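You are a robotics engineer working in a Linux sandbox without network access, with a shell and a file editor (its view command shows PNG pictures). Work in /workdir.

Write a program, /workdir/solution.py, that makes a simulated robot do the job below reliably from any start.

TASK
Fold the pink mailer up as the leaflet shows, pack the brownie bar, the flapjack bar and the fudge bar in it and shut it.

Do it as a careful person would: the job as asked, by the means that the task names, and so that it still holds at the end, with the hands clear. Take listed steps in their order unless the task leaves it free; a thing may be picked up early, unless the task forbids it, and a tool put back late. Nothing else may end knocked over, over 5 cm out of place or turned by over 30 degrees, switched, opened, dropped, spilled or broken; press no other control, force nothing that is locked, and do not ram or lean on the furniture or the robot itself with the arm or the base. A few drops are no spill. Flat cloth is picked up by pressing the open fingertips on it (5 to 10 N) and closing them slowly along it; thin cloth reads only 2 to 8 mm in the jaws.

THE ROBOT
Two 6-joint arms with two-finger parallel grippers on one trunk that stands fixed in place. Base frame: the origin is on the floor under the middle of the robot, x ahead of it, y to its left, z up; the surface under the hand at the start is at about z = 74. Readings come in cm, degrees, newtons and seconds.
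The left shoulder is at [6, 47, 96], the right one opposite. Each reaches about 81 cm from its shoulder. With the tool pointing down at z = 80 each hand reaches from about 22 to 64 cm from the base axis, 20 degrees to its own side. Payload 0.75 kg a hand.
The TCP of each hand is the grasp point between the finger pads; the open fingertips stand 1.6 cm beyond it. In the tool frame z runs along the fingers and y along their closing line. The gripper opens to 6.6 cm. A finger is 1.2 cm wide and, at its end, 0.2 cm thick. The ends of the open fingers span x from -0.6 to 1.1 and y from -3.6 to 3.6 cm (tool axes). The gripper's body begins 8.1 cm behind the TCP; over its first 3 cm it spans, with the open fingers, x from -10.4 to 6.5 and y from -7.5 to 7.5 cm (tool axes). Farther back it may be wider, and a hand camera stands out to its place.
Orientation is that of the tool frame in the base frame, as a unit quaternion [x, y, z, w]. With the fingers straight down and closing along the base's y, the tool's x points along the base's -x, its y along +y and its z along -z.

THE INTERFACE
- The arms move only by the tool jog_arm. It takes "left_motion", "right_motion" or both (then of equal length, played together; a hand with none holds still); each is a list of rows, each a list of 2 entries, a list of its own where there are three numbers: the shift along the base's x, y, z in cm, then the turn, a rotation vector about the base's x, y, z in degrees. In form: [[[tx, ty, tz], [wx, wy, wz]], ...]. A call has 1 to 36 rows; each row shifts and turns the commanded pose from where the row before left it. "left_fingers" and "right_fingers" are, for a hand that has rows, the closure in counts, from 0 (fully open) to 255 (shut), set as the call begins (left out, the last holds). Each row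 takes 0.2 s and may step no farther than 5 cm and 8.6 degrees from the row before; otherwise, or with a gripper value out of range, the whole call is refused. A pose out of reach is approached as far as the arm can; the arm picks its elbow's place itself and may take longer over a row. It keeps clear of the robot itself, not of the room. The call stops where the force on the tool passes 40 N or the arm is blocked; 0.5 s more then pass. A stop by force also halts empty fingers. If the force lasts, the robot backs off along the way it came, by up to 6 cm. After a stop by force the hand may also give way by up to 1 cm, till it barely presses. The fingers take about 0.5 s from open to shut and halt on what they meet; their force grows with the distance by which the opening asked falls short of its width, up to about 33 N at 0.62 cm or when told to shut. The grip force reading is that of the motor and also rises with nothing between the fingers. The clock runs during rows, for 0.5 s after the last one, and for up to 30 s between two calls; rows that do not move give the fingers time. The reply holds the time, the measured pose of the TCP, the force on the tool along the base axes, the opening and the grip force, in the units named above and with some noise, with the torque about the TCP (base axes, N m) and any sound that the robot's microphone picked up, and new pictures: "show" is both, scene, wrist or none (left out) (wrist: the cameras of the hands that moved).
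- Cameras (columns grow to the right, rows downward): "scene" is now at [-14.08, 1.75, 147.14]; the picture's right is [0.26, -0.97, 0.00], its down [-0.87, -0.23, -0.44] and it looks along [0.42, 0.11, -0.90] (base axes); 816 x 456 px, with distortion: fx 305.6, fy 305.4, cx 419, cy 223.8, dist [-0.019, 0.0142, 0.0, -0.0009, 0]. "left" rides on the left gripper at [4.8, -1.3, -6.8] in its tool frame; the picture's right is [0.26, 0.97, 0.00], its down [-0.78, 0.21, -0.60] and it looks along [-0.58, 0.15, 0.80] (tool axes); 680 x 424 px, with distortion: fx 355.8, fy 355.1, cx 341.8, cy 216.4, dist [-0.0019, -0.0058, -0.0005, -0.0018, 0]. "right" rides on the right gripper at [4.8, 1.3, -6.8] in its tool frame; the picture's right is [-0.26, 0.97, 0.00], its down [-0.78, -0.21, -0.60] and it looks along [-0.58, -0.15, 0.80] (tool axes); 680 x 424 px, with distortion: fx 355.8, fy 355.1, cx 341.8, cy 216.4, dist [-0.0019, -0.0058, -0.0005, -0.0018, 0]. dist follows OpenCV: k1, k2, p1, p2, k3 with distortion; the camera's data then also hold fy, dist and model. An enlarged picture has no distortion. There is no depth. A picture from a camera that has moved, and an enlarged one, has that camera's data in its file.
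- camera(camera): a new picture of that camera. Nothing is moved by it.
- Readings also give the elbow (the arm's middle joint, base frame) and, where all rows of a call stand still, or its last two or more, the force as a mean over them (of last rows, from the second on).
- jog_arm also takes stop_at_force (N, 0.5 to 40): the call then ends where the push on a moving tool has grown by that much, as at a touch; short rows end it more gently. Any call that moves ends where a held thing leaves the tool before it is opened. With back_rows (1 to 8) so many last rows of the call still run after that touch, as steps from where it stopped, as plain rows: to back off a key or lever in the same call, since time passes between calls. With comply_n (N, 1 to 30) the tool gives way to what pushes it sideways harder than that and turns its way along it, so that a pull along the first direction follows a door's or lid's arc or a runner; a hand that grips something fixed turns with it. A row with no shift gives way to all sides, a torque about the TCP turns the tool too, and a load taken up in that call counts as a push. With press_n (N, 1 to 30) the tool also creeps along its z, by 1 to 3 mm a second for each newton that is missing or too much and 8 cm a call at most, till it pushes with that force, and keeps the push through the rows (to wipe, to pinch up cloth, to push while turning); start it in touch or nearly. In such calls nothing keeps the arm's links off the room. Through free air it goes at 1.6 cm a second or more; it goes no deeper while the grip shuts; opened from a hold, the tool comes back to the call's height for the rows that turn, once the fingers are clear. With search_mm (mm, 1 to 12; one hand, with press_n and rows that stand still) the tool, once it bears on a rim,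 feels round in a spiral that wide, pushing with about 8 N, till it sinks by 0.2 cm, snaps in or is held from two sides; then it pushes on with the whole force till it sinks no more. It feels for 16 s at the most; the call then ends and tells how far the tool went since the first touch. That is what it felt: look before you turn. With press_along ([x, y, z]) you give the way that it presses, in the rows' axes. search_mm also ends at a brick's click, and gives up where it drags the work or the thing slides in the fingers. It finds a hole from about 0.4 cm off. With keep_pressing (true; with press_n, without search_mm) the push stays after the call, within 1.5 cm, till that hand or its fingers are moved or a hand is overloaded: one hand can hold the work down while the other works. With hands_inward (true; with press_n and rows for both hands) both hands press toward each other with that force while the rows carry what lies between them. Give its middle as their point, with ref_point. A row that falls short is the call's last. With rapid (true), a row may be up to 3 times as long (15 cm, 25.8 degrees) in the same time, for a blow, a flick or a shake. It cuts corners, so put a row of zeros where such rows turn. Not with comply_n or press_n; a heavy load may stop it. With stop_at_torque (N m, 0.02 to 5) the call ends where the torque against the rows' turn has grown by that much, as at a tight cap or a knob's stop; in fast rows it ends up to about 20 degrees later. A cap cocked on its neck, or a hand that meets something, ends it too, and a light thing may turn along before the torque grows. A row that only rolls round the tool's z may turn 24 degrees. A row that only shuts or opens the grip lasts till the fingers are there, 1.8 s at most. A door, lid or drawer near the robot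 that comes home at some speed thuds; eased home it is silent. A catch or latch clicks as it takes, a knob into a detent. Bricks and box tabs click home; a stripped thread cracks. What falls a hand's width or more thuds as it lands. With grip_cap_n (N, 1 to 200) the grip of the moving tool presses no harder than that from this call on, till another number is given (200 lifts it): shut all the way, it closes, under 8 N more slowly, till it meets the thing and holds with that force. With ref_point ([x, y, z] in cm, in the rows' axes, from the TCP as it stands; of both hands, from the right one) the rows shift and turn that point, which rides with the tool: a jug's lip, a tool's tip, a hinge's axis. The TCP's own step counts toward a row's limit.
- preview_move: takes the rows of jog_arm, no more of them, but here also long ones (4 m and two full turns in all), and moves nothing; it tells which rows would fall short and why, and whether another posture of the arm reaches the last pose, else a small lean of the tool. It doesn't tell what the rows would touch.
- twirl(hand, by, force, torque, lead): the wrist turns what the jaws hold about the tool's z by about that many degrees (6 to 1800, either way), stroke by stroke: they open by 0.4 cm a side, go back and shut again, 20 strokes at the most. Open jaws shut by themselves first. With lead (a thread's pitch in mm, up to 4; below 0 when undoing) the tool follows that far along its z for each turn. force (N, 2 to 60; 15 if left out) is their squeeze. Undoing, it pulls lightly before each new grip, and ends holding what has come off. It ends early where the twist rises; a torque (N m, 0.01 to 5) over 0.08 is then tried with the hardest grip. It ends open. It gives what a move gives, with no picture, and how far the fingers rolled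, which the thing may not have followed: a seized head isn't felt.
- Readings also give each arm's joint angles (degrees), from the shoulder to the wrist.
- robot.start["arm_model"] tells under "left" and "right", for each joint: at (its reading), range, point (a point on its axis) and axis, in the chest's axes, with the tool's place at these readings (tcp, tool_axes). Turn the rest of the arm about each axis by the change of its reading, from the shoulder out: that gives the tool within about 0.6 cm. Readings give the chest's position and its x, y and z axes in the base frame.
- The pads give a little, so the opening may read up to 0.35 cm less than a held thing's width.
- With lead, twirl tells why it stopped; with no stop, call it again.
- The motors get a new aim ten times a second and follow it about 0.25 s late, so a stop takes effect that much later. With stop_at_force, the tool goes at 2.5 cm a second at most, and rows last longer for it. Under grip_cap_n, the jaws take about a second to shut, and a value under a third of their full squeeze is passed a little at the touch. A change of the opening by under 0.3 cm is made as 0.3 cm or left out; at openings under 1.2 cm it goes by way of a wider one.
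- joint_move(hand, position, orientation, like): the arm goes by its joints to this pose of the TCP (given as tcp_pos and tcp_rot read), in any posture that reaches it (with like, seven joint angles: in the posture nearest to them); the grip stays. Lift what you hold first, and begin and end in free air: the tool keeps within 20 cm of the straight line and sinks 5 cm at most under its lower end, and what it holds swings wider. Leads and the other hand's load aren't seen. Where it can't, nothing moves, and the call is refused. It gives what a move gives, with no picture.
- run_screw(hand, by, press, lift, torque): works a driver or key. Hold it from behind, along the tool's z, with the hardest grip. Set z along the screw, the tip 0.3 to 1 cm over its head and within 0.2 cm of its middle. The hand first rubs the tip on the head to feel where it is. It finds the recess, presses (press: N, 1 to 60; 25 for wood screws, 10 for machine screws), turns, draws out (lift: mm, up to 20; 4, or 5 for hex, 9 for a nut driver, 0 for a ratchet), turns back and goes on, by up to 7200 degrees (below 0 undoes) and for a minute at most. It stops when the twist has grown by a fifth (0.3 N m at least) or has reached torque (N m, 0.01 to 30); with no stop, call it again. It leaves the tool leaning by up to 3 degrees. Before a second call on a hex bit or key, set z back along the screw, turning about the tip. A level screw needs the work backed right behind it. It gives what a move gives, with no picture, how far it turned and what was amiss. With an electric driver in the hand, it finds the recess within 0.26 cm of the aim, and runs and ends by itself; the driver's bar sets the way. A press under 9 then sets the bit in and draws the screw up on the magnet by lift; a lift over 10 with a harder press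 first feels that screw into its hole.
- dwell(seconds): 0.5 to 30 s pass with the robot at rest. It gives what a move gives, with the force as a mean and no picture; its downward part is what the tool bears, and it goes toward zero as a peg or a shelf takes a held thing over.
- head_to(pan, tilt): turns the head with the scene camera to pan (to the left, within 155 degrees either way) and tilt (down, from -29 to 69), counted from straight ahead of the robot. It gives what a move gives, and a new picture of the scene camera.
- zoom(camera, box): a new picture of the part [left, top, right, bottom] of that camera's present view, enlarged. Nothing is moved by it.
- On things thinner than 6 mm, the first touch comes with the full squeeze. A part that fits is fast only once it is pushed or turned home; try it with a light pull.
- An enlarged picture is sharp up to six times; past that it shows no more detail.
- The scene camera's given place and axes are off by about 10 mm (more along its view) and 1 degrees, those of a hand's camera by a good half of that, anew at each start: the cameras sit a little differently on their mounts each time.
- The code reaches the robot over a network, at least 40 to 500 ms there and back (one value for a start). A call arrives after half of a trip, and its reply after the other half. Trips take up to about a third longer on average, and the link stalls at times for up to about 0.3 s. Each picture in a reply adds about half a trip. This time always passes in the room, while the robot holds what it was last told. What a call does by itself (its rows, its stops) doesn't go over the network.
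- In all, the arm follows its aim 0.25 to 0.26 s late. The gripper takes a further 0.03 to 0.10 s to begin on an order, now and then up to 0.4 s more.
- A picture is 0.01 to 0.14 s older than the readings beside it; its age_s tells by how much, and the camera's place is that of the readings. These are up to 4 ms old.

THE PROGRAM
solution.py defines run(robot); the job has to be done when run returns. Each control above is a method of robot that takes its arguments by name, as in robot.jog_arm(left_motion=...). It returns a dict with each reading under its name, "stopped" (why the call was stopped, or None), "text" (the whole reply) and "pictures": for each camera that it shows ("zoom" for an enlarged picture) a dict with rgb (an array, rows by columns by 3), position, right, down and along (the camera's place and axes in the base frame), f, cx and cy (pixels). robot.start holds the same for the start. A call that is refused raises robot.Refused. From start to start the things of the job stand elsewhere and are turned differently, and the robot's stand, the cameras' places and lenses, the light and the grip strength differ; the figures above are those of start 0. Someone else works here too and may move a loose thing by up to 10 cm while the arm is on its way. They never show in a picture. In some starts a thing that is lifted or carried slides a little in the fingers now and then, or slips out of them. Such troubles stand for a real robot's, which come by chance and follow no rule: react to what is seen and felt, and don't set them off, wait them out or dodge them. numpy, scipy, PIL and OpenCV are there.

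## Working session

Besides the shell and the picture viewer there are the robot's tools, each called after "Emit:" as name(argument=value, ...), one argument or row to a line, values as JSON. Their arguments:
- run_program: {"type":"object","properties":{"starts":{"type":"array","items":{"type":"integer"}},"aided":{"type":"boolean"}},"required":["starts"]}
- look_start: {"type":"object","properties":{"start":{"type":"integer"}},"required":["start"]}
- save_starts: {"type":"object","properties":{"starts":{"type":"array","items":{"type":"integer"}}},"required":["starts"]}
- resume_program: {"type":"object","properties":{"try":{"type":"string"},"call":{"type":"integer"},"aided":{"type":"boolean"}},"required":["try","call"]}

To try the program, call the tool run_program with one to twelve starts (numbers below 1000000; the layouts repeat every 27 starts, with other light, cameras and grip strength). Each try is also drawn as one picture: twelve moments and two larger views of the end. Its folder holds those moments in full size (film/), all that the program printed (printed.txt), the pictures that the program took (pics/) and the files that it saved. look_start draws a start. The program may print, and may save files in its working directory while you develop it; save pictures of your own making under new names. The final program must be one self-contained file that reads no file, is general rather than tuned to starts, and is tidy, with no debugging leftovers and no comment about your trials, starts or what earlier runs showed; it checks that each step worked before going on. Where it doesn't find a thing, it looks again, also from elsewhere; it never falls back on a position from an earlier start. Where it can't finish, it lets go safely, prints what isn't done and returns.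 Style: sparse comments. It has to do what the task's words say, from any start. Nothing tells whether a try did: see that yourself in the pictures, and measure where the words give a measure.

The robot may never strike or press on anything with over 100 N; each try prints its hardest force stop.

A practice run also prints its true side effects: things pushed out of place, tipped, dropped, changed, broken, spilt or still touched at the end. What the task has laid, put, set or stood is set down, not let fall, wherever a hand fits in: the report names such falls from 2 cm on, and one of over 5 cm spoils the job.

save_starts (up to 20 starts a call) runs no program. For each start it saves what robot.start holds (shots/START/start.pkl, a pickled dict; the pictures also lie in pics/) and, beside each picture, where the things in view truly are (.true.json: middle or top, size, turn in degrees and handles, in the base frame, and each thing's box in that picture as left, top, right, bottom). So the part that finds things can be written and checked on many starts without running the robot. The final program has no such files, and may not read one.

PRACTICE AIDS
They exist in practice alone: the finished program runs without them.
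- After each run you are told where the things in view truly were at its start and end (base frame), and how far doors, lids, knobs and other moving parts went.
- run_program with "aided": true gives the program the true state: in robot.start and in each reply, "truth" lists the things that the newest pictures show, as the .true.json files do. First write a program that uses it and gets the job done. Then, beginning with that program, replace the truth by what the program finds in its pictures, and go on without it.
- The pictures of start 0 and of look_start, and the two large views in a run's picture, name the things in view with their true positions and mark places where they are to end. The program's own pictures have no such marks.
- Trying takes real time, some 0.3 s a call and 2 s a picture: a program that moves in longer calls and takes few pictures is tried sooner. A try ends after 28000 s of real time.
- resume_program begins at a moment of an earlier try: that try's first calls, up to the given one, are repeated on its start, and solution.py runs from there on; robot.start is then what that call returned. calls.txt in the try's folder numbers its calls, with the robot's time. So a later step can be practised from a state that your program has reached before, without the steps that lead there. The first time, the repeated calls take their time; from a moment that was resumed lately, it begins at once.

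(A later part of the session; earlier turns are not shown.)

```bash
cd /workdir/dev; cat p1_geom.py p3_motion.py
```

```text
"""Folds the pink mailer as its leaflet shows, packs the three bars and shuts it.

Lengths are in cm and angles in degrees. The mailer's own frame has its origin under the middle
of its floor, X toward the lid, Y to the left and Z up.
"""
import itertools

import cv2
import numpy as np
from scipy.ndimage import map_coordinates, uniform_filter1d
from scipy.optimize import least_squares
from scipy.spatial.transform import Rotation

SIDE = {'left': 1, 'right': -1}
TABLE = 74.0
CARD = 0.15
OPEN = 6.6
TIP = np.array([0.25, 0.0, 1.6])
DOWN = np.diag([-1.0, 1.0, -1.0])


class Trouble(Exception):
    """A step that could not be brought to its end."""


# ---------------------------------------------------------------- geometry

def vec(*v):
    return np.array(v, float)


def unit(v):
    return np.asarray(v, float) / np.linalg.norm(v)


def sind(a):
    return np.sin(np.radians(a))


def cosd(a):
    return np.cos(np.radians(a))


def rx(a):
    c, s = cosd(a), sind(a)
    return np.array([[1, 0, 0], [0, c, -s], [0, s, c]])


def ry(a):
    c, s = cosd(a), sind(a)
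    return np.array([[c, 0, s], [0, 1, 0], [-s, 0, c]])


def rz(a):
    c, s = cosd(a), sind(a)
    return np.array([[c, -s, 0], [s, c, 0], [0, 0, 1]])


def turn(w):
    return cv2.Rodrigues(np.radians(np.asarray(w, float)))[0]


def turn_of(R):
    return Rotation.from_matrix(R).as_rotvec(degrees=True)


def wrap(a, period=360):
    return (a + period / 2) % period - period / 2


def tool_axes(z, y):
    """The tool's axes with the fingers along z and closing as nearly as may be along y."""
    z = unit(z)
    y = unit(np.asarray(y, float) - z * np.dot(y, z))
    return np.c_[np.cross(y, z), y, z]


# ---------------------------------------------------------------- the arms' kinematics

UPPER, UPPER_BEND, FORE, HAND = 30.585, 11.23, 30.0, 19.97
FLANGE = ry(-90) @ DOWN
JOINT_RANGE = np.array([[-175, 175], [-104, 70], [2, 178], [-175, 175], [-105, 126], [-175, 175]], float)


def forward(hand, q):
    """TCP position and axes, and a point on each joint's axis with that axis."""
    s = SIDE[hand]
    shoulder = vec(6, 47 * s, 96)
    R = rz(-s * q[0])
    axes = [vec(0, 0, -s), R[:, 1], R[:, 1]]
    elbow = shoulder + UPPER * (R @ ry(q[1] + UPPER_BEND))[:, 2]
    R = R @ ry(q[1] + q[2] - 90)
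    wrist = elbow + FORE * R[:, 0]
    axes.append(-s * R[:, 0])
    R = R @ rx(-s * q[3]) @ ry(q[4])
    axes += [R[:, 1], -s * R[:, 0]]
    points = np.array([shoulder, shoulder, elbow, elbow, wrist, wrist])
    return wrist + HAND * R[:, 0], R @ rx(-s * q[5]) @ FLANGE, points, np.array(axes)


def inverse(hand, p, R, near):
    """Joint angles for a TCP pose, in the posture nearest to the angles given."""
    s = SIDE[hand]
    w = p - HAND * R[:, 2] - vec(6, 47 * s, 96)
    d = np.linalg.norm(w)
    rise = np.degrees(np.arcsin(w[2] / d))
    a = np.degrees(np.arccos(np.clip((UPPER ** 2 + d * d - FORE ** 2) / (2 * UPPER * d), -1, 1)))
    b = np.degrees(np.arccos(np.clip((FORE ** 2 + d * d - UPPER ** 2) / (2 * FORE * d), -1, 1)))
    q0, q1 = -s * np.degrees(np.arctan2(w[1], w[0])), 90 - rise - a - UPPER_BEND
    q2 = b - rise + 90 - q1
    M = (rz(-s * q0) @ ry(q1 + q2 - 90)).T @ R @ FLANGE.T
    pitch = np.degrees(np.arccos(np.clip(M[0, 0], -1, 1)))
    roll1 = -s * np.degrees(np.arctan2(M[1, 0], -M[2, 0]))
    roll2 = -s * np.degrees(np.arctan2(M[0, 1], M[0, 2]))
    wrists = [vec(near[3] + wrap(roll1 + k - near[3]), p, near[5] + wrap(roll2 + k - near[5]))
              for k, p in ((0, pitch), (180, -pitch))]
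    return np.r_[q0, q1, q2, min(wrists, key=lambda c: np.abs(c - near[3:]).sum())]


def weight_torque(hand, q):
    """Roughly what the arm's own weight puts on each joint, in N m."""
    p, R, points, axes = forward(hand, q)
    parts = ((1, 0.8, (points[0] + points[2]) / 2), (2, 0.85, 0.35 * points[2] + 0.65 * points[4]), (5, 0.6, p - 10 * R[:, 2]))
    return sum((np.arange(6) <= last) * (np.cross(at - points, vec(0, 0, -0.0981 * mass)) * axes).sum(1)
               for last, mass, at in parts)


# ---------------------------------------------------------------- the mailer

def mirrored(half):
    return half + [(x, -y) for x, y in reversed(half)]


def make_panels():
    """name: (parent, a point on the crease, the crease's axis, outline in the flat blank)."""
    panels = {
        'floor': (None, None, None, mirrored([(-6.1, 9.58), (6.1, 9.58)])),
        'front': ('floor', (-6.1, 0), (0, 1), mirrored([(-11.4, 0.3), (-12.4, 1.1), (-12.4, 9.35), (-6.1, 9.35)])),
        'back': ('floor', (6.1, 0), (0, -1), mirrored([(6.1, 9.35), (12.49, 9.35)])),
        'lid': ('back', (12.49, 0), (0, -1), mirrored([(12.49, 8.75), (24.42, 8.75)])),
        'tuck': ('lid', (24.42, 0), (0, -1),
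                 mirrored([(24.42, 8.36), (28.2, 8.36), (29.1, 8.17), (29.75, 7.7), (30.2, 7.0), (30.37, 6.1)])),
    }
    ear = [(6.25, 9.35), (6.25, 14.6), (6.6, 14.95), (10.65, 14.95), (12.0, 12.45), (12.27, 9.35)]
    for hand, s in SIDE.items():
        for name, parent, y, outline in (
                ('outer', 'floor', 9.58, [(-6.12, 9.58), (-6.12, 15.97), (6.12, 15.97), (6.12, 9.58)]),
                ('top', hand + ' outer', 15.97, [(-5.82, 15.97), (-5.8, 16.47), (5.8, 16.47), (5.82, 15.97)]),
                ('inner', hand + ' top', 16.47, [(-5.8, 16.47), (-5.52, 22.6), (5.52, 22.6), (5.8, 16.47)]),
                ('back ear', 'back', 9.35, ear),
                ('front ear', 'front', 9.35, [(-x, y) for x, y in reversed(ear)]),
                ('wing', 'lid', 8.75, [(12.56, 8.75), (12.96, 10.18), (13.84, 11.43), (14.85, 12.46),
                                       (17.72, 14.35), (22.0, 14.35), (23.87, 8.75)])):
            panels[f'{hand} {name}'] = (parent, (0, s * y), (s, 0), [(x, s * y) for x, y in outline[::s]])
    return panels


PANELS = make_panels()


def rim_samples(outline, spacing=0.7):
    """Points along a panel's outline and the outward direction at each."""
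    corners = np.c_[outline, np.zeros(len(outline))]
    points, outward = [], []
    for a, b in zip(corners, np.roll(corners, -1, 0)):
        n = int(np.linalg.norm(b - a) / spacing)
        points += [a + (b - a) * (k + 0.5) / n for k in range(n)]
        outward += [np.cross(vec(0, 0, 1), unit(b - a))] * n
    return np.array(points), np.array(outward)


RIMS = {name: rim_samples(panel[3]) for name, panel in PANELS.items()}


class Mailer:
    """Where the mailer lies and how far each crease is folded."""

    def __init__(self, x, y, yaw, folds=None):
        self.x, self.y, self.yaw = x, y, yaw
        self.folds = dict.fromkeys(list(PANELS)[1:], 0.0) | (folds or {})

    def changed(self, shift=(0, 0, 0), folds=None):
        return Mailer(self.x + shift[0], self.y + shift[1], self.yaw + shift[2], self.folds | (folds or {}))

    def way_to(self, other):
        return vec(other.x - self.x, other.y - self.y, wrap(other.yaw - self.yaw))

    @property
    def axes(self):
        return rz(self.yaw)

    def to_base(self, p):
        return vec(self.x, self.y, TABLE) + np.asarray(p, float) @ self.axes.T

    def from_base(self, p):
        return (np.asarray(p, float) - vec(self.x, self.y, TABLE)) @ self.axes

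    def frames(self):
        """For each panel the turn and shift that take it from the flat blank to the base frame."""
        frames = {'floor': (self.axes, vec(self.x, self.y, TABLE + CARD / 2))}
        for name, (parent, pivot, axis, _) in PANELS.items():
            if parent:
                R, t = frames[parent]
                fold, pivot = turn(vec(*axis, 0) * self.folds[name]), vec(*pivot, 0)
                frames[name] = (R @ fold, t + R @ (pivot - fold @ pivot))
        return frames

    def outlines(self):
        return {name: np.array(PANELS[name][3]) @ R[:, :2].T + t for name, (R, t) in self.frames().items()}

    def rim(self, eye):
        """The rims of the faces that are turned toward the eye, with their outward directions."""
        points, outward = [], []
        for name, (R, t) in self.frames().items():
            p = RIMS[name][0] @ R.T + t
            points.append(p + R[:, 2] * CARD / 2 * np.sign(R[:, 2] @ (eye - p[0])))
            outward.append(RIMS[name][1] @ R.T)
        return np.concatenate(points), np.concatenate(outward)


# ---------------------------------------------------------------- moving

ARM_SPREAD = vec(1.5, 1.5, 2.0, 4.0, 3.0, 4.0, 0.3, 0.3, 0.3, 0.4, 0.4, 0.4)
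GIVE = vec(0.7, 0.2, 0.19, 0.7, 0.38, 2.0)
REACH = 59.8
PARK = vec(16, -28, 120)


class Pose:
    """A place and axes for the fingertips, and the force with which they are to push there."""

    def __init__(self, at, axes, push=(0, 0, 0)):
        self.at, self.axes, self.push = np.asarray(at, float), axes, np.asarray(push, float)

    def toward(self, other, share):
        return Pose(self.at + share * (other.at - self.at), turn(share * turn_of(other.axes @ self.axes.T)) @ self.axes,
                    self.push + share * (other.push - self.push))

    def shifted(self, by, push=(0, 0, 0)):
        return Pose(self.at + by, self.axes, push)

    def distance(self, other):
        return np.linalg.norm(other.at - self.at) + np.linalg.norm(turn_of(other.axes @ self.axes.T)) / 10

    def rows_to(self, other, step):
        return int(np.ceil(max(np.linalg.norm(other.at - self.at) / step, np.linalg.norm(other.push - self.push) / 4,
                               np.linalg.norm(turn_of(other.axes @ self.axes.T)) / min(3 * step + 1, 6.5), 0.1)))


class Arm:
    """One arm. Its poses are those of the point between the ends of the fingers, as they truly lie.

    errors holds the joints' offsets, a shift of the shoulder and a turn of the camera on its mount.
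    """

    def __init__(self, hand, start):
        self.hand, self.side = hand, SIDE[hand]
        self.errors = self.calibrated = np.zeros(12)
        self.lag = np.c_[np.zeros(6), vec(0, 0.15, 0.15, 0, 0, 0), vec(0.35, 0.55, 0.35, 0.15, 0.15, 0.2)]
        self.lag_spread = np.array([np.diag([0.2, 0.04, 0.15]) ** 2] * 6)
        self.travel = 0.0
        self.mount = None
        self.read(start)
        self.settle()

    def read(self, reply):
        if self.hand + '_tcp_pos' in reply:
            self.tcp = vec(*reply[self.hand + '_tcp_pos']), Rotation.from_quat(reply[self.hand + '_tcp_rot']).as_matrix()
            self.joints = inverse(self.hand, *self.tcp, np.delete(reply[self.hand + '_joint angles'], 2))
            self.width = reply[self.hand + '_grip_width']
            self.squeeze = reply[self.hand + '_grip_force']
            self.force = vec(*reply[self.hand + '_contact_force'])

    def settle(self):
        """Takes the measured pose as the commanded one."""
        self.aim, self.wanted, self.drag, self.push = self.tcp, self.joints, np.zeros(6), np.zeros(3)

    def pose_at(self, joints, errors=None):
        errors = self.errors if errors is None else errors
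        p, R = forward(self.hand, joints + errors[:6])[:2]
        return p + R @ TIP + errors[6:9], R

    def stretch(self, pose):
        """How far from the shoulder the wrist has to be."""
        return np.linalg.norm(pose.at - self.errors[6:9] - pose.axes @ (TIP + vec(0, 0, HAND)) - vec(6, 47 * self.side, 96))

    def joints_for(self, pose, near):
        if self.stretch(pose) > REACH:
            raise Trouble(f'the {self.hand} hand does not reach {pose.at.round(1)}')
        p = pose.at - self.errors[6:9] - pose.axes @ TIP
        return inverse(self.hand, p, pose.axes, near + self.errors[:6]) - self.errors[:6]

    def posture_for(self, path):
        """Joint angles for a path's first pose, with the wrist turned the way that leaves it room all along the path."""
        def room(joints):
            least = 12
            for a, b in zip(path, path[1:] + path[-1:]):
                for share in np.linspace(0, 1, a.rows_to(b, 3) + 1):
                    q = joints = self.joints_for(a.toward(b, share), joints)
                    least = min(least, 172 - abs(q[3]), 172 - abs(q[5]), 2 * abs(q[4] + self.errors[4]) - 20, 122 - q[4], 101 + q[4])
            return least + 2 * (joints[4] * self.wanted[4] > 0)

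        true = self.joints_for(path[0], self.wanted) + self.errors[:6]
        flipped = true * vec(1, 1, 1, 1, -1, 1) + vec(0, 0, 0, 180, 0, 180)
        return max((wrap(q - self.errors[:6]) for q in (true, flipped)), key=room)

    def lens_at(self, joints, errors=None):
        errors = self.errors if errors is None else errors
        p, R = self.pose_at(joints, errors)
        R = R @ turn(errors[9:])
        return self.mount.placed(p + R @ (self.mount.position - TIP), R @ self.mount.axes)

    @property
    def pose(self):
        return Pose(*self.pose_at(self.joints))

    @property
    def goal(self):
        return Pose(*self.pose_at(self.wanted), self.push)

    def lag_causes(self, joints):
        """What a joint trails its command by: something of its own, the weight on it and friction."""
        return np.c_[np.ones(6), weight_torque(self.hand, joints), -self.drag]

    def learn_lag(self):
        """Improves the estimate of the lag from where a move through free air has ended."""
        causes = self.lag_causes(self.wanted)
        miss = self.joints - inverse(self.hand, *self.aim, self.wanted) - (causes * self.lag).sum(1)
        self.lag_spread[:, 0, 0] += min(0.0006 * self.travel, 0.02)
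        self.travel = 0.0
        for j, cause in enumerate(causes):
            noise = (0.08 if j < 3 else 0.15) + 0.5 * (abs(self.drag[j]) < 1)
            gain = self.lag_spread[j] @ cause / (cause @ self.lag_spread[j] @ cause + noise ** 2)
            self.lag[j] += gain * np.clip(miss[j], -1, 1)
            self.lag_spread[j] -= np.outer(gain, cause @ self.lag_spread[j])

    def row(self, pose):
        """The row that leads on to this pose, with a lead in each joint that makes up for its lag."""
        joints = self.joints_for(pose, self.wanted)
        self.drag = np.clip(self.drag + (joints - self.wanted) / 0.12, -1, 1)
        self.travel += np.abs(joints - self.wanted).max()
        points, axes = forward(self.hand, joints)[2:]
        torque = (np.cross(pose.at - points, pose.push / 100) * axes).sum(1)
        aim = forward(self.hand, joints - (self.lag_causes(joints) * self.lag).sum(1) + GIVE * torque)[:2]
        row = [(aim[0] - self.aim[0]).tolist(), turn_of(aim[1] @ self.aim[1].T).tolist()]
        self.aim, self.wanted, self.push = aim, joints, pose.push
        return row


def closure(width):
    return int(round(np.clip(255 * (1 - width / OPEN), 0, 255)))


class Rig:
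    """The robot with both arms."""

    def __init__(self, robot):
        self.robot = robot
        self.arms = {hand: Arm(hand, robot.start) for hand in SIDE}

    def call(self, name, **arguments):
        reply = getattr(self.robot, name)(**arguments)
        for arm in self.arms.values():
            arm.read(reply)
        return reply

    def jump(self, arm, joints):
        """Goes by the joints, after which the commanded pose is known exactly."""
        p, R = forward(arm.hand, joints)[:2]
        self.call('joint_move', hand=arm.hand, position=p.tolist(), orientation=Rotation.from_matrix(R).as_quat().tolist(),
                  like=np.insert(joints, 2, 0).tolist())
        arm.aim, arm.wanted, arm.drag, arm.push = (p, R), joints, np.zeros(6), np.zeros(3)

    def park(self, arm):
        if np.abs(arm.wanted[:3] - PARK).max() > 3:
            self.jump(arm, np.r_[PARK, arm.wanted[3:]])

    def go(self, arm, path):
        """Goes to where a path begins. Where the wrist has to turn far, it does so out at the side."""
        joints = arm.posture_for(path)
        if np.abs(joints - arm.wanted)[3:].max() > 60:
            self.park(arm)
            self.jump(arm, np.r_[PARK, joints[3:]])
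        self.jump(arm, joints)

    def move(self, paths, step=3.0, widths=None, rest=0, free=False, show=None, holding=False, **options):
        """Leads each arm through its list of poses; the lists are of one length and played together."""
        poses = {arm: [] for arm in paths}
        last = {arm: arm.goal for arm in paths}
        for leg in zip(*paths.values()):
            leg = dict(zip(paths, leg))
            n = max(last[arm].rows_to(leg[arm], step) for arm in paths)
            for arm in paths:
                poses[arm] += [last[arm].toward(leg[arm], (k + 1) / n) for k in range(n)]
            last = leg
        for arm in paths:
            poses[arm] += [last[arm]] * rest
        fingers = {arm.hand + '_fingers': closure(width) for arm, width in (widths or {}).items()}
        first, count = 0, len(next(iter(poses.values())))
        while first < count:
            rows = {arm.hand + '_motion': [arm.row(pose) for pose in poses[arm][first:first + 36]] for arm in paths}
            pictures = {'show': show} if show and first + 36 >= count else {}
            reply = self.call('jog_arm', **rows, **fingers, **pictures, **options)
            if reply['stopped'] or any('out of reach' in key for key in reply):
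                for arm in paths:
                    arm.settle()
                if holding or 'left the tool' not in (reply['stopped'] or ''):
                    raise Trouble(reply['stopped'] or 'a hand fell short of its goal')
                first += min(range(min(36, count - first)), key=lambda k: sum(arm.pose.distance(poses[arm][first + k]) for arm in paths))
                for arm in paths:
                    poses[arm][first:first] = [arm.goal.toward(poses[arm][first], 0.5)]
                count += 1
            else:
                first += 36
        for arm in paths if free else ():
            arm.learn_lag()
        return reply
```

```bash
cd /workdir/dev; cat p2_vision.py p4_survey.py
```

```text
# ---------------------------------------------------------------- pictures

class Lens:
    """A camera's place (its axes are right, down and along) and its projection."""

    def __init__(self, position, axes, focal, centre, dist):
        self.position, self.axes, self.focal, self.centre, self.dist = position, axes, focal, centre, dist

    @staticmethod
    def of(pic):
        axes = Rotation.from_matrix(np.c_[pic['right'], pic['down'], pic['along']]).as_matrix()
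        dist = pic.get('dist')
        return Lens(vec(*pic['position']), axes, vec(pic['f'], pic.get('fy') or pic['f']),
                    vec(pic['cx'], pic['cy']), np.zeros(5) if dist is None else vec(*dist))

    def placed(self, position, axes):
        return Lens(position, axes, self.focal, self.centre, self.dist)

    def nudged(self, x):
        return self.placed(self.position + x[:3], turn(x[3:6]) @ self.axes)

    def depth(self, points):
        return (points - self.position) @ self.axes[:, 2]

    def project(self, points):
        p = (np.atleast_2d(points) - self.position) @ self.axes
        x, y = np.clip(p[:, :2] / np.maximum(p[:, 2:], 0.5), -50, 50).T
        k1, k2, p1, p2, k3 = self.dist
        r2 = np.minimum(x * x + y * y, 3.0)
        gain = 1 + r2 * (k1 + r2 * (k2 + r2 * k3))
        bent = np.c_[x * gain + 2 * p1 * x * y + p2 * (r2 + 2 * x * x), y * gain + p1 * (r2 + 2 * y * y) + 2 * p2 * x * y]
        return bent * self.focal + self.centre

    def on_level(self, pixels, z):
        """Where the rays through these pixels meet the height z."""
        K = np.array([[self.focal[0], 0, self.centre[0]], [0, self.focal[1], self.centre[1]], [0, 0, 1]])
        xy = cv2.undistortPoints(np.asarray(pixels, float).reshape(-1, 1, 2), K, self.dist).reshape(-1, 2)
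        rays = np.c_[xy, np.ones(len(xy))] @ self.axes.T
        return self.position + rays * ((z - self.position[2]) / np.minimum(rays[:, 2:], -1e-3))


def ramp(v, low, high):
    return np.clip((v - low) / (high - low), 0, 1)


class Picture:
    """A picture with maps of what looks like pink card, like wood and like the black robot."""

    def __init__(self, pic):
        self.rgb = np.asarray(pic['rgb'])
        self.lens = Lens.of(pic)
        self.size = vec(*self.rgb.shape[1::-1])
        smooth = cv2.GaussianBlur(self.rgb.astype(np.float32), (0, 0), 0.9)
        log = np.log(smooth + 8)
        self.red, self.blue = log[..., 0] - log[..., 1], log[..., 2] - log[..., 1]
        self.bright = smooth.max(2)
        self.pink = ramp(self.blue, -0.3, -0.14) * ramp(self.red, 0.08, 0.15) * ramp(self.bright, 55, 85)
        self.wood = ramp(-self.blue, 0.16, 0.26) * ramp(self.bright, 45, 70)

    def inside(self, pixels, margin=3):
        return ((pixels > margin) & (pixels < self.size - 1 - margin)).all(-1)


def sample(image, pixels):
    return map_coordinates(image, [pixels[..., 1], pixels[..., 0]], order=1, mode='nearest')


def fill(shape, lens, polygons):
    mask = np.zeros(shape, np.uint8)
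    for polygon in polygons:
        if lens.depth(polygon).min() > 1:
            cv2.fillPoly(mask, [np.round(lens.project(polygon) * 8).astype(np.int32)], 255, shift=3)
    return mask


def open_rim(picture, lens, mailer):
    """The rim points that should show against the table: their indices, pixels, normals and pixels to the cm."""
    points, outward = mailer.rim(lens.position)
    along = np.roll(points, -1, 0) - points
    along = np.where(np.abs((outward * np.roll(outward, -1, 0)).sum(1, keepdims=True)) > 0.9999,
                     along, points - np.roll(points, 1, 0))
    pixels = lens.project(points)
    tangent = lens.project(points + 0.05 * along) - pixels
    normal = np.c_[-tangent[:, 1], tangent[:, 0]] / (np.linalg.norm(tangent, axis=1, keepdims=True) + 1e-9)
    normal *= np.sign((normal * (lens.project(points + 0.05 * outward) - pixels)).sum(1, keepdims=True))
    mask = fill(picture.pink.shape, lens, mailer.outlines().values())
    scale = lens.focal[0] / np.maximum(lens.depth(points), 1)
    clear = (0.3 * scale).clip(3, 12)[:, None]
    free = (sample(mask, pixels + normal * clear) == 0) & (sample(mask, pixels + normal * 2 * clear) == 0)
    index = np.flatnonzero(free & picture.inside(pixels) & (lens.depth(points) > 3))
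    return index, pixels[index], normal[index], scale[index]


def find_rim(picture, lens, mailer, reach):
    """Finds the mailer's silhouette within reach (cm) of where it is expected.

    Returns the indices of the rim points that were found, their pixels, and normals as long as one over the tolerance.
    """
    index, pixels, normal, scale = open_rim(picture, lens, mailer)
    if not len(index):
        return index, pixels, normal
    reach = (reach * scale).clip(3, 140)[:, None]
    steps = np.arange(-int(reach.max()) - 10, reach.max() + 10.1, 0.5)
    line = pixels[:, None] + steps[:, None] * normal[:, None]
    pink = uniform_filter1d(sample(picture.pink, line), 5, axis=1)
    wood = uniform_filter1d(sample(picture.wood, line) * picture.inside(line, 1), 7, axis=1)
    score = (np.roll(pink, 4, 1) - np.roll(pink, -4, 1)) * np.roll(pink, 8, 1) * np.maximum(
        np.roll(wood, -8, 1), np.roll(wood, -14, 1))
    score *= (np.abs(steps) <= reach)
    best = (score * (1 - 0.4 * np.abs(steps) / reach)).argmax(1)
    rows = np.arange(len(index))
    window = np.clip(best[:, None] + np.arange(-5, 6), 0, len(steps) - 1)
    weight = score[rows[:, None], window].clip(0) ** 2 + 1e-9
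    offset = (weight * steps[window]).sum(1, keepdims=True) / weight.sum(1, keepdims=True)
    good = score[rows, best] > 0.45
    return index[good], (pixels + offset * normal)[good], (normal / np.maximum(reach / 4, 1))[good]


def agreement(picture, lens, mailer, within=0.25):
    """How many rim points show where they are expected, and how many plainly do not."""
    _, pixels, normal, scale = open_rim(picture, lens, mailer)
    step = normal * np.maximum(within * scale, 3)[:, None]
    seen = picture.inside(pixels + step) & picture.inside(pixels - step)
    (pink_in, wood_in), (pink_out, wood_out) = ((sample(picture.pink, p) > 0.5, sample(picture.wood, p) > 0.5)
                                                for p in (pixels - step, pixels + step))
    return vec((seen & pink_in & wood_out).sum(), (seen & (wood_in & wood_out | pink_in & pink_out)).sum())


def fit_rims(pictures, model, x, prior, reaches):
    """Fits x so that the mailer's silhouette matches in all pictures.

    model(x) gives a (lens, mailer) for each picture and prior(x) further residuals. Returns x
    and the counts of the rim points that agree and that do not.
    """
    for reach in reaches:
        found = [find_rim(picture, lens, mailer, reach) for picture, (lens, mailer) in zip(pictures, model(x))]

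        def residuals(x):
            miss = np.concatenate([((lens.project(mailer.rim(lens.position)[0][index]) - pixels) * normal).sum(1)
                                   for (lens, mailer), (index, pixels, normal) in zip(model(x), found)])
            return np.r_[np.sign(miss) * np.sqrt(np.log1p(miss * miss)), prior(x)]

        x = least_squares(residuals, x, max_nfev=12, xtol=1e-4, ftol=1e-4).x
    return x, sum(agreement(picture, *view) for picture, view in zip(pictures, model(x)))


def search_mailer(picture, lens, mailer, yaws):
    """Searches the whole table for the place where the mailer, folded as it is, covers most pink and least wood."""
    cell, corner, shape = 0.5, vec(-10, -70), (200, 280)
    grid = np.dstack([*(np.indices(shape) * cell + corner[:, None, None]), np.full(shape, TABLE)])
    pixels = lens.project(grid.reshape(-1, 3)).reshape(*shape, 2)
    evidence = ((sample(picture.pink, pixels) - sample(picture.wood, pixels)) * picture.inside(pixels)).astype(np.float32)
    best = -np.inf, mailer
    for yaw in yaws:
        shadow = np.zeros((181, 181), np.uint8)
        for outline in Mailer(mailer.x, mailer.y, yaw, mailer.folds).outlines().values():
            rays = outline - lens.position
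            cast = (lens.position + rays * (TABLE - lens.position[2]) / rays[:, 2:])[:, :2]
            cv2.fillPoly(shadow, [np.round(((cast - vec(mailer.x, mailer.y)) / cell + 90)[:, ::-1] * 8).astype(np.int32)], 1, shift=3)
        score = cv2.filter2D(evidence, -1, shadow / np.float32(shadow.sum()), borderType=cv2.BORDER_CONSTANT)
        if score.max() > best[0]:
            best = score.max(), Mailer(*(corner + cell * vec(*np.unravel_index(score.argmax(), shape))), yaw, mailer.folds)
    return best


def finger_outline():
    """Points on the silhouette of the open fingers as a hand's camera sees it, with tangents."""
    points, tangents = [], []
    for s in (1, -1):
        corners = np.array([(1.47, 1.63, -1.9), (0.75, 0.16, 1.6), (0.75, 0, 1.6), (-0.25, 0, 1.6), (-1.46, 0.32, -1.9)])
        corners[:, 1] = s * (corners[:, 1] + OPEN / 2)
        for a, b, n in zip(corners, corners[1:], (10, 2, 8, 10)):
            points += [a + (b - a) * (k + 0.5) / n for k in range(n)]
            tangents += [s * (b - a)] * n
    return np.array(points), np.array(tangents)


def fit_mount(picture, lens):
    """Corrects a hand camera's place in its tool frame by where the open fingers show."""
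    points, tangents = finger_outline()

    def expected(lens):
        pixels = lens.project(points)
        t = lens.project(points + 0.01 * tangents) - pixels
        return pixels, np.c_[-t[:, 1], t[:, 0]] / np.linalg.norm(t, axis=1, keepdims=True)

    blurred = cv2.GaussianBlur(np.log(picture.bright + 25), (0, 0), 3)
    normal = expected(lens)[1]
    shifts = np.array(list(itertools.product(np.arange(-1.8, 1.9, 0.2), repeat=3)))
    pixels = lens.project((points - shifts[:, None]).reshape(-1, 3)).reshape(len(shifts), -1, 2)
    contrast = (sample(blurred, pixels + 7 * normal) - sample(blurred, pixels - 7 * normal)).mean(1)
    x = np.r_[shifts[contrast.argmax()], 0, 0, 0]
    for reach in (16, 10, 6, 4):
        pixels, normal = expected(lens.nudged(x))
        steps = np.arange(-reach, reach + 0.1, 0.25)
        slope = np.gradient(sample(picture.bright, pixels[:, None] + steps[:, None] * normal[:, None]), axis=1)
        slope = uniform_filter1d(slope, 5, axis=1)
        edge, seen = pixels + steps[slope.argmax(1), None] * normal, slope.max(1) > 1.2

        def residuals(x):
            return np.r_[((lens.nudged(x).project(points) - edge) * normal).sum(1)[seen] / 0.5, x[:3] / 0.5, x[3:] / 0.4]

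        result = least_squares(residuals, x, loss='soft_l1', f_scale=2)
        x = result.x
    return lens.nudged(x), int((np.abs(result.fun[:-6]) < 3).sum())


# ---------------------------------------------------------------- finding things

FIRST_VIEWS = ((3, 14, 18, 0, 10, -25), (4, 14, 11, 8, 20, 10), (8, 16, 9, 0, 5, 60))
CLOSE_VIEWS = ((6, 12, 8, -15, 0, -60), (8, 26, 8, 20, 50, -110), (16, 13, 8, 15, 0, -90), (7, 22, 8, -10, 55, 30),
               (14, 12, 8, 10, 0, 75), (23, 18, 8, -25, 55, 135))
SCENE_SPREAD = vec(1, 1, 1.5, 1, 1, 1)
DRIFT_SPREAD = vec(0.06, 0.06, 0.06, 0.15, 0.15, 0.15)


def leaning(x, y, roll=0):
    """Tool axes with the wrist leaning by x away from the robot and by y to the left."""
    return rx(-y) @ ry(x) @ rz(roll) @ DOWN


class Bench(Rig):
    """The robot and what it knows of the table."""

    def __init__(self, robot):
        super().__init__(robot)
        self.mailer = Mailer(32, 0, 0)
        self.scene_error = np.zeros(6)
        self.views, self.lays = [], []

    def find_mounts(self, pictures):
        for arm in self.arms.values():
            picture, (p, R) = Picture(pictures[arm.hand]), arm.tcp
            arm.mount = fit_mount(picture, picture.lens.placed((picture.lens.position - p) @ R, R.T @ picture.lens.axes))[0]

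    def overview(self):
        """A picture of the whole table with the arms out of the way."""
        for arm in self.arms.values():
            self.park(arm)
        picture = Picture(self.call('head_to', pan=0, tilt=48)['pictures']['scene'])
        picture.lens = picture.lens.nudged(self.scene_error)
        return picture

    def find_mailer(self):
        picture = self.overview()
        score, found = search_mailer(picture, picture.lens, self.mailer, range(-180, 180, 5))
        if score < 0.4:
            raise Trouble('the mailer is not to be seen')
        x = fit_rims([picture], lambda x: [(picture.lens, found.changed(x))], np.zeros(3), lambda x: x / 3, (3, 1.8, 0.8))[0]
        self.mailer = found.changed(x)
        print('   found', score, vec(self.mailer.x, self.mailer.y, self.mailer.yaw))

    def calibrate(self, views, reaches):
        """Finds the arms' errors and the flat blank's exact place from all the hands' pictures of it."""
        arms = list(self.arms.values())
        self.lays.append(self.mailer)
        for n in range(len(views)):
            paths = {}
            for k, arm in enumerate(arms):
                x, y, z, pitch, lean, roll = views[n - k]
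                at = vec(max(self.mailer.x + x, 33), np.clip(self.mailer.y, -5, 5) + arm.side * y, TABLE + z)
                paths[arm] = [Pose(at + vec(0, arm.side * k, 2 * k), leaning(pitch, arm.side * lean, arm.side * roll)) for k in (1.5, 0)]
                self.go(arm, paths[arm])
            reply = self.move(paths, rest=1, free=True, show='wrist')
            self.views += [(k, len(self.lays) - 1, arm.joints, Picture(reply['pictures'][arm.hand])) for k, arm in enumerate(arms)]

        def model(x):
            lays = [lay.changed(x[24 + 3 * n:]) for n, lay in enumerate(self.lays)]
            return [(arms[k].lens_at(joints, x[12 * k:12 * k + 12]), lays[n]) for k, n, joints, _ in self.views]

        spread = np.r_[ARM_SPREAD, ARM_SPREAD, [2.5, 2.5, 3] * len(self.lays)]
        x = np.r_[arms[0].calibrated, arms[1].calibrated, [0, 0, 0] * len(self.lays)]
        x, counts = fit_rims([view[3] for view in self.views], model, x, lambda x: x / spread, reaches)
        self.lays = [lay.changed(x[24 + 3 * n:]) for n, lay in enumerate(self.lays)]
        self.mailer = self.lays[-1]
        for k, arm in enumerate(arms):
            arm.errors = arm.calibrated = x[12 * k:12 * k + 12]
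        print(x, counts, vec(self.mailer.x, self.mailer.y, self.mailer.yaw))

    def look(self, reply, moved=0.3, folds=()):
        """Corrects the mailer's place and the folds named by the hands' pictures."""
        arms = [arm for arm in self.arms.values() if arm.hand in reply['pictures']]
        pictures = [Picture(reply['pictures'][arm.hand]) for arm in arms]
        n = 6 * len(arms)

        def mailer(x):
            return self.mailer.changed(x[n:n + 3], {name: self.mailer.folds[name] + a for name, a in zip(folds, x[n + 3:])})

        def errors(x, k):
            return arms[k].calibrated + np.r_[np.zeros(6), x[6 * k:6 * k + 6]]

        def model(x):
            folded = mailer(x)
            return [(arm.lens_at(arm.joints, errors(x, k)), folded) for k, arm in enumerate(arms)]

        spread = np.r_[np.tile(DRIFT_SPREAD, len(arms)), moved, moved, 3 * moved, [15] * len(folds)]
        x, counts = fit_rims(pictures, model, np.zeros(len(spread)), lambda x: x / spread, (2.5, 1.4, 0.7, 0.35, 0.15))
        for arm, picture, (lens, m) in zip(arms, pictures, model(x)):
            draw(picture, lens, m, 'fit_' + arm.hand)
        for k, arm in enumerate(arms):
            arm.errors = errors(x, k)
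        self.mailer = mailer(x)
        print('   look', x[n:n + 3], 'arm', x[:3], counts, {k: round(self.mailer.folds[k], 1) for k in folds}, vec(self.mailer.x, self.mailer.y, self.mailer.yaw))
        return counts
```

```bash
cd /workdir/dev; cat p5_fold.py p6_walls.py
```

```text
# ---------------------------------------------------------------- handling card

EX, EY, UP = np.eye(3)
FINGER = 0.16
PRY_TRIES = ((-1.3, 0.3), (-1.6, 0.25), (-1.0, 0.35), (-2.0, 0.3), (-1.3, 0.15), (-0.6, 0.4), (-1.5, 0.5), (-2.4, 0.3))
DRAG_SPOTS = ((0, 20), (4, 20), (4, 13), (0, 13), (4, 7), (9, 13), (9, 7), (15, 7), (19, 12), (22, 7))


def swung(start, toward, angle):
    """The direction start, turned by this angle toward a direction square to it."""
    return start * cosd(angle) + toward * sind(angle)


def rest_after(angle, seconds):
    """Where a crease comes to rest after it has been bent this far for this long."""
    return (0.55 + 0.08 * min(seconds / 20, 1)) * (angle - 8)


class Folder(Bench):

    def at(self, point, axes, push=(0, 0, 0), mailer=None):
        mailer = mailer or self.mailer
        return Pose(mailer.to_base(point), mailer.axes @ axes, mailer.axes @ vec(*push))

    def finger_at(self, point, axes, which, width=OPEN, push=(0, 0, 0)):
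        """The pose that brings the end of the finger on the side which to this point."""
        return self.at(point - axes[:, 1] * np.sign(axes[:, 1] @ which) * (width + FINGER) / 2, axes, push)

    def on_panel(self, name, point, axes, folds=None):
        """A pose that is given in the flat blank, carried along with a panel."""
        R, t = self.mailer.changed(folds=folds).frames()[name]
        return Pose(t + R @ vec(*point), R @ axes)

    def fold(self, angles):
        self.mailer = self.mailer.changed(folds=angles)

    def where(self, arm):
        return self.mailer.from_base(arm.pose.at)

    def approach(self, paths, widths, off=5.0, **options):
        """Brings each hand along its fingers to where its path begins, and takes pictures there."""
        leads = {arm: [path[0].shifted(-off * path[0].axes[:, 2]), path[0]] for arm, path in paths.items()}
        for arm, path in paths.items():
            self.go(arm, leads[arm] + path[1:])
        return self.move(leads, widths=widths, rest=1, free=True, show='wrist', grip_cap_n=200, **options)

    def withdraw(self, *arms, by=6.0, **options):
        return self.move({arm: [arm.goal.shifted(np.zeros(3)), arm.goal.shifted(-by * arm.goal.axes[:, 2])] for arm in arms}, **options)

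    def hovering(self, spots):
        return {arm: [self.at((*point, 2.5), axes)] for arm, (point, axes) in spots.items()}

    def press(self, spots, force=12):
        """Presses each hand's shut fingers on its spot, given as a point and tool axes."""
        self.move({arm: [self.at((*point, 0.6), axes), self.at((*point, 0.1), axes), self.at((*point, 0.1), axes, -force * UP)]
                   for arm, (point, axes) in spots.items()}, step=0.5)

    def drag(self, target, spots):
        """Slides the mailer over the table under both hands' fingertips."""
        def poses(share, z, force=0):
            there = self.mailer.changed(share * self.mailer.way_to(target))
            return {arm: self.at((*point, z), axes, -force * UP, there) for arm, (point, axes) in spots.items()}

        def paths(*stages):
            return {arm: [stage[arm] for stage in stages] for arm in spots}

        self.look(self.approach(paths(poses(0, 9), poses(0, 0), poses(1, 0)), dict.fromkeys(spots, OPEN), 2), 1.0)
        for _ in range(4):
            self.move(paths(poses(0, 4)), widths=dict.fromkeys(spots, 0))
            self.press(spots, 10)
            self.move(paths(*[poses(share, 0.1, 10) for share in np.linspace(0.2, 1, 5)]), step=1.2)
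            self.move(paths(poses(1, 0.1, 10), poses(1, 0.6), poses(1, 2)), step=1.5)
            reply = self.move(paths(poses(1, 9)), widths=dict.fromkeys(spots, OPEN), rest=1, show='wrist')
            self.mailer = self.mailer.changed(self.mailer.way_to(target))
            self.look(reply, 1.5)
            if np.abs(self.mailer.way_to(target) / vec(1.2, 1.5, 4)).max() < 1:
                return
        raise Trouble('the mailer does not slide')

    def flat_spots(self, target):
        """The two spots on the flat blank that lie farthest apart and stay in reach while it is dragged."""
        left, right = self.arms.values()

        def fit(pair):
            poses = [[self.at((*point, 0), DOWN, mailer=mailer) for point in pair] for mailer in (self.mailer, target)]
            return min(min(a.at[0] - 26.5, b.at[0] - 26.5, a.at[1] - b.at[1] - 18, 57 - left.stretch(a), 57 - right.stretch(b), 0)
                       for a, b in poses) * 10 + np.linalg.norm(np.subtract(*pair))

        pair = max(itertools.product(DRAG_SPOTS, [(x, -y) for x, y in DRAG_SPOTS]), key=fit)
        return {left: (pair[0], DOWN), right: (pair[1], DOWN)}

    def pry(self, arm, name, edge, out, axes, angle, enough):
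        """Raises a flat panel a little: the jaws span it, close on its edge and roll about the inner finger."""
        def pose(a, width=OPEN, z=0.0, force=0):
            roll = turn(np.cross(out, UP) * a)
            return self.at(vec(*edge, z) - (OPEN - gap) * out + roll @ out * width / 2, roll @ axes, -force * UP)

        tilt, gap = PRY_TRIES[0]
        self.look(self.approach({arm: [pose(tilt, z=6), pose(angle)]}, {arm: OPEN}, 3), 1.0, [name])
        for tilt, gap in PRY_TRIES:
            if self.mailer.folds[name] >= enough:
                return
            self.look(self.move({arm: [pose(tilt, z=1.8)]}, step=1.5, rest=1, free=True, show='wrist'))
            self.move({arm: [pose(tilt, z=0.8)]}, step=0.5, rest=1, free=True)
            self.move({arm: [pose(tilt), pose(tilt, force=20)]}, step=0.4)
            self.move({arm: [pose(tilt, force=20)]}, widths={arm: OPEN - gap - 0.8}, grip_cap_n=8, rest=2)
            span = arm.width
            angles = np.r_[np.arange(tilt, 3, 0.7), 4, 6, 10, np.arange(16, angle + 1, 6)]
            self.move({arm: [pose(a, span, force=np.interp(a, (8, 20), (20, 12))) for a in angles]}, step=2)
            reply = self.move({arm: [pose(angles[-1], span), pose(angles[-1], span, 1.5), pose(tilt, z=7), pose(tilt, z=6)]},
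                              widths={arm: OPEN}, grip_cap_n=200, rest=1, show='wrist')
            self.look(reply, 1.0, [name])
        if self.mailer.folds[name] < enough:
            raise Trouble(f'the {name} would not come off the table')

    def hem(self, arm, name, along, stages, holds, seconds=0):
        """Sweeps a flap round its crease with one finger and squeezes it flat, from where it springs back to square.

        A stage gives the finger's place beyond the crease, above it and along it, the hand's slant and its opening.
        """
        parent, pivot, axis, _ = PANELS[name]
        out = np.cross(UP, vec(*axis, 0))

        def pose(beyond, above, place, slant, width):
            axes = tool_axes(-swung(out, along, slant), UP)
            axes = axes @ rz(180 * (axes[:, 0] @ along > 0))
            point = vec(*pivot, 0) + place * along + beyond * out + (above - (width + FINGER) / 2) * UP
            return self.on_panel(parent, point, axes, {parent: np.interp(above * (beyond > 0) + 4 * (beyond <= 0), (0, 4), (self.mailer.folds[parent], 87))})

        def sweep():
            return [pose(*stage) for stage in stages]

        stages = [(stages[0][0], stages[0][1] + 5.6 * sind(min(self.mailer.folds[name], 0)), *stages[0][2:]), *stages[1:]]
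        reply = self.approach({arm: [sweep()[0].shifted(-4 * sweep()[0].axes[:, 2])] + sweep()} | self.hovering(holds),
                              {arm: OPEN} | dict.fromkeys(holds, 0), 4)
        self.look(reply, 0.6)
        self.press(holds, 15)
        for width, group in itertools.groupby(stages, lambda stage: stage[-1]):
            self.move({arm: [pose(*stage) for stage in group]}, widths={arm: width}, step=1.0, rest=1, free=width == OPEN)
        if seconds:
            self.call('dwell', seconds=seconds)
        self.move({arm: [arm.goal]}, widths={arm: OPEN})
        self.fold({name: rest_after(172, seconds)})
        self.withdraw(arm, by=12, step=1.5)
        self.withdraw(*holds)


# ---------------------------------------------------------------- the front and back walls

def carried(pose, before, after, name):
    """Where a pose gets to that rides on a panel while the mailer changes."""
    (R0, t0), (R1, t1) = before.frames()[name], after.frames()[name]
    return Pose(t1 + R1 @ R0.T @ (pose.at - t0), R1 @ R0.T @ pose.axes)


EAR_SWEEP = {
    'back': ((3.6, -1.8, 7.8, 42, OPEN), (4, 0, 7.6, 41, OPEN), (3.7, 1.7, 7.5, 38, OPEN), (3, 3, 7.7, 34, OPEN), (1.8, 3.8, 8.5, 30, OPEN),
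             (0, 3.9, 9.6, 25, OPEN), (0, 3.8, 9.6, 25, 3.8), (-1.8, 3.5, 10.6, 21, 3.8), (-1.8, 0.25, 10.6, 21, 0.3)),
    'front': ((3.6, -2.0, 7.8, 42, OPEN), (4, 0, 7.6, 42, OPEN), (3.7, 1.7, 7.5, 42, OPEN), (3, 3, 7.5, 42, OPEN), (1.8, 3.8, 7.6, 42, OPEN),
              (0, 3.9, 8.0, 42, OPEN), (0, 3.8, 8.0, 42, 3.8), (-2.0, 3.5, 8.6, 42, 3.8), (-2.0, 0.25, 8.6, 42, 0.3)),
}
SIDE_PUSH = ((8, 12, 5.0, 1, 0, 52, 0), (20, 12, 5.0, 1, 0, 55, -5), (35, 12, 4.9, 1, 0, 55, -15), (50, 12, 4.8, 1, -3, 55, -25),
             (70, 12, 4.7, 1, -3, 52, -35), (90, 15, 4.7, 1, -3, 48, -45), (90, 35, 4.4, 1, -3, 48, -45), (90, 52, 3.6, 1, -3, 46, -45),
             (90, 62, 3.0, 1, -5, 38, -40), (90, 70, 5.0, -1, -14, 16, -35), (90, 76, 4.4, -1, -22, 0, 0))


class Walls(Folder):

    def behind_back(self, angle, u, y, slant, tilt, width):
        """The left hand's lower finger behind the back wall, u from its crease, coming in from the side."""
        back = swung(EX, UP, angle - 90)
        point = vec(6.1, y, CARD / 2) + u * swung(EX, UP, angle) + 0.08 * back
        return self.finger_at(point, ry(-angle) @ rz(-slant) @ leaning(0, 90 + tilt), back, width)

    def raise_back(self, target):
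        left, right = self.arms.values()
        self.pry(left, 'left wing', (18.6, 14.35), EY, DOWN, 28, 5)
        hold = (0, -3), leaning(0, -35)

        def scoop():
            return [self.finger_at(vec(18.6, y, z), leaning(0, 55), EY) for y, z in ((16.5, 2.5), (15.2, 0.25), (13.3, 0.25), (11, 0.35))]

        def lift():
            return [self.behind_back(*stage, OPEN) for stage in ((3, 11.5, 10, 0, -33), (12, 9, 9.3, 5, -28), (20, 7.5, 8.6, 14, -22),
                                                                 (30, 5.8, 8.4, 26, -14))]

        closing = ((38, 5.0, 8.6, 34, -7, 4.4), (45, 4.9, 8.9, 38, -2, 2.2), (50, 5.0, 9.3, 38, 0, 1.0), (54, 5.1, 9.6, 38, 0, 0))

        def swing(grip, start):
            way = start.way_to(target)
            stages = [start.changed(way * ramp(angle, 58, 100), {'back': angle}) for angle in np.linspace(start.folds['back'], 141, 14)]
            return stages, [carried(grip, start, stage, 'back').shifted(0.15 * UP) for stage in stages]

        plan = scoop() + lift() + swing(self.behind_back(*closing[-1]), self.mailer.changed(folds={'back': 54}))[1]
        reply = self.approach({left: plan, right: [self.at((*hold[0], 2.5), hold[1])]}, {left: OPEN, right: 0})
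        self.look(reply, 0.6, ['left wing'])
        self.press({right: hold}, 20)
        self.move({left: scoop()[1:] + lift()[:2]}, step=0.8, free=True)
        self.move({left: lift()[2:]}, step=1.0, free=True)
        self.fold({'back': 30})
        snap(self, (10, 5, 3))
        for stage in closing:
            self.fold({'back': stage[0]})
            self.move({left: [self.behind_back(*stage)]}, step=1.0, widths={left: stage[-1]}, rest=1, free=stage[-1] > 0)
        snap(self, (10, 5, 3))
        grip = left.pose
        self.withdraw(right, by=8)
        self.park(right)
        stages, poses = swing(grip, self.mailer)
        for part in (slice(0, 4), slice(4, 8), slice(8, 12), slice(12, 14)):
            self.move({left: poses[part]}, step=1.2, free=True, rest=1)
            self.mailer = stages[part][-1]
            snap(self, (3, 0, 3))
        self.call('dwell', seconds=30)
        back = [carried(poses[-1], self.mailer, self.mailer.changed(folds={'back': a}), 'back') for a in np.linspace(135, 82, 8)]
        self.move({left: back}, step=1.2, free=True)
        self.fold({'back': 80})
        self.move({left: [left.goal]}, widths={left: 3})
        self.withdraw(left, by=9)
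        snap(self, (3, 0, 3))

    def raise_front(self):
        left, right = self.arms.values()
        self.pry(left, 'front', (-12.4, 4), -EX, leaning(0, 0, -90), 28, 5)
        holds = {right: ((3, -8.3), leaning(0, -45))}

        def pose(angle, radius=5.0):
            point = vec(-6.1, 3, CARD / 2) + radius * swung(-EX, UP, angle) + 0.1 * swung(-EX, UP, angle - 90)
            return self.finger_at(point, leaning(-np.interp(angle, (20, 70), (25, 42)), 0, -90), -EX)

        def path():
            return [pose(18, 7.3), pose(2, 7), pose(2.3, 5.9), pose(12, 5.3)] + [pose(a) for a in np.linspace(25, 146, 12)]

        self.look(self.approach({left: path()} | self.hovering(holds), {left: OPEN, right: 0}), 0.6, ['front', 'back'])
        self.press(holds, 20)
        self.move({left: path()[1:6]}, step=0.8)
        self.move({left: path()[6:]}, step=1.2, rest=1, free=True)
        self.fold({'front': 146})
        snap(self, (0, 0, 3))
        self.call('dwell', seconds=20)
        self.move({left: path()[:8:-1] + [pose(78, 6), pose(78, 10)]}, step=1.5)
        self.fold({'front': 87})
        self.withdraw(left, right)

    def turn_ear(self, arm, holder, end):
        holds = {holder: ((0, -14 * arm.side), leaning(0, -30 * arm.side))}
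        self.hem(arm, f'{arm.hand} {end} ear', EX if end == 'back' else -EX, EAR_SWEEP[end], holds)

    def roll_side(self, arm, holder):
        s, outer, top, inner = arm.side, arm.hand + ' outer', arm.hand + ' top', arm.hand + ' inner'
        out = s * EY
        self.pry(arm, inner, (-1.5, 22.6 * s), out, leaning(0, 0, 180), 34, 5)
        holds = {holder: ((-2, -6 * s), leaning(0, -12 * s, -90 * s))}

        def folds(wall, roll):
            return {outer: wall, top: roll / 2, inner: roll / 2}

        def push(wall, roll, distance, finger, x, y, turn):
            point = self.on_panel(inner, (-1.5, s * (16.47 + distance), -CARD), DOWN, folds(wall, roll)).at
            return self.finger_at(self.mailer.from_base(point), leaning(x, s * y, s * turn), finger * out, 2.6)

        def scoop():
            return [self.finger_at(vec(-1.5, s * y, z), leaning(0, 50 * s), out, 2.6) for y, z in ((24.8, 2.5), (23.5, 0.25), (21.8, 0.25))]

        def straddle(z, width):
            return self.finger_at(vec(-1, 9.9 * s, z), leaning(-22, 0), out, width)

        plan = scoop() + [push(*stage) for stage in SIDE_PUSH] + [straddle(2.2, 3.8)]
        self.look(self.approach({arm: plan} | self.hovering(holds), {arm: OPEN, holder: 0}), 0.6, [inner])
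        self.press(holds, 20)
        self.move({arm: scoop()[:1]}, widths={arm: 2.6}, free=True)
        self.move({arm: scoop()[1:] + [push(*SIDE_PUSH[0])]}, step=0.8, free=True)
        for part in (slice(1, 4), slice(4, 6), slice(6, 8), slice(8, 9), slice(9, 11)):
            self.move({arm: [push(*stage) for stage in SIDE_PUSH[part]]}, step=1.0)
            self.fold(folds(*SIDE_PUSH[part][-1][:2]))
            snap(self, (0, 6 * s, 4))
        self.move({arm: [straddle(7.3, 3.8)]}, widths={arm: 3.8}, step=1.0)
        snap(self, (0, 6 * s, 4))
        self.move({arm: [straddle(4.5, 3.8)]}, step=0.8)
        snap(self, (0, 6 * s, 4))
        self.move({arm: [straddle(2.2, 3.8)]}, step=0.8)
        self.fold(folds(90, 144))
        snap(self, (0, 6 * s, 4))
        self.withdraw(holder, by=10)
        self.park(holder)
        for width in (2.6, 1.4, 0):
            self.move({arm: [straddle(2.2, max(width, 0.6))]}, widths={arm: width}, rest=2)
            snap(self, (0, 6 * s, 4))
        self.fold(folds(90, 180))
        self.move({arm: [arm.goal]}, widths={arm: 2.5})
        snap(self, (0, 6 * s, 4))
        self.withdraw(arm, by=9)
```

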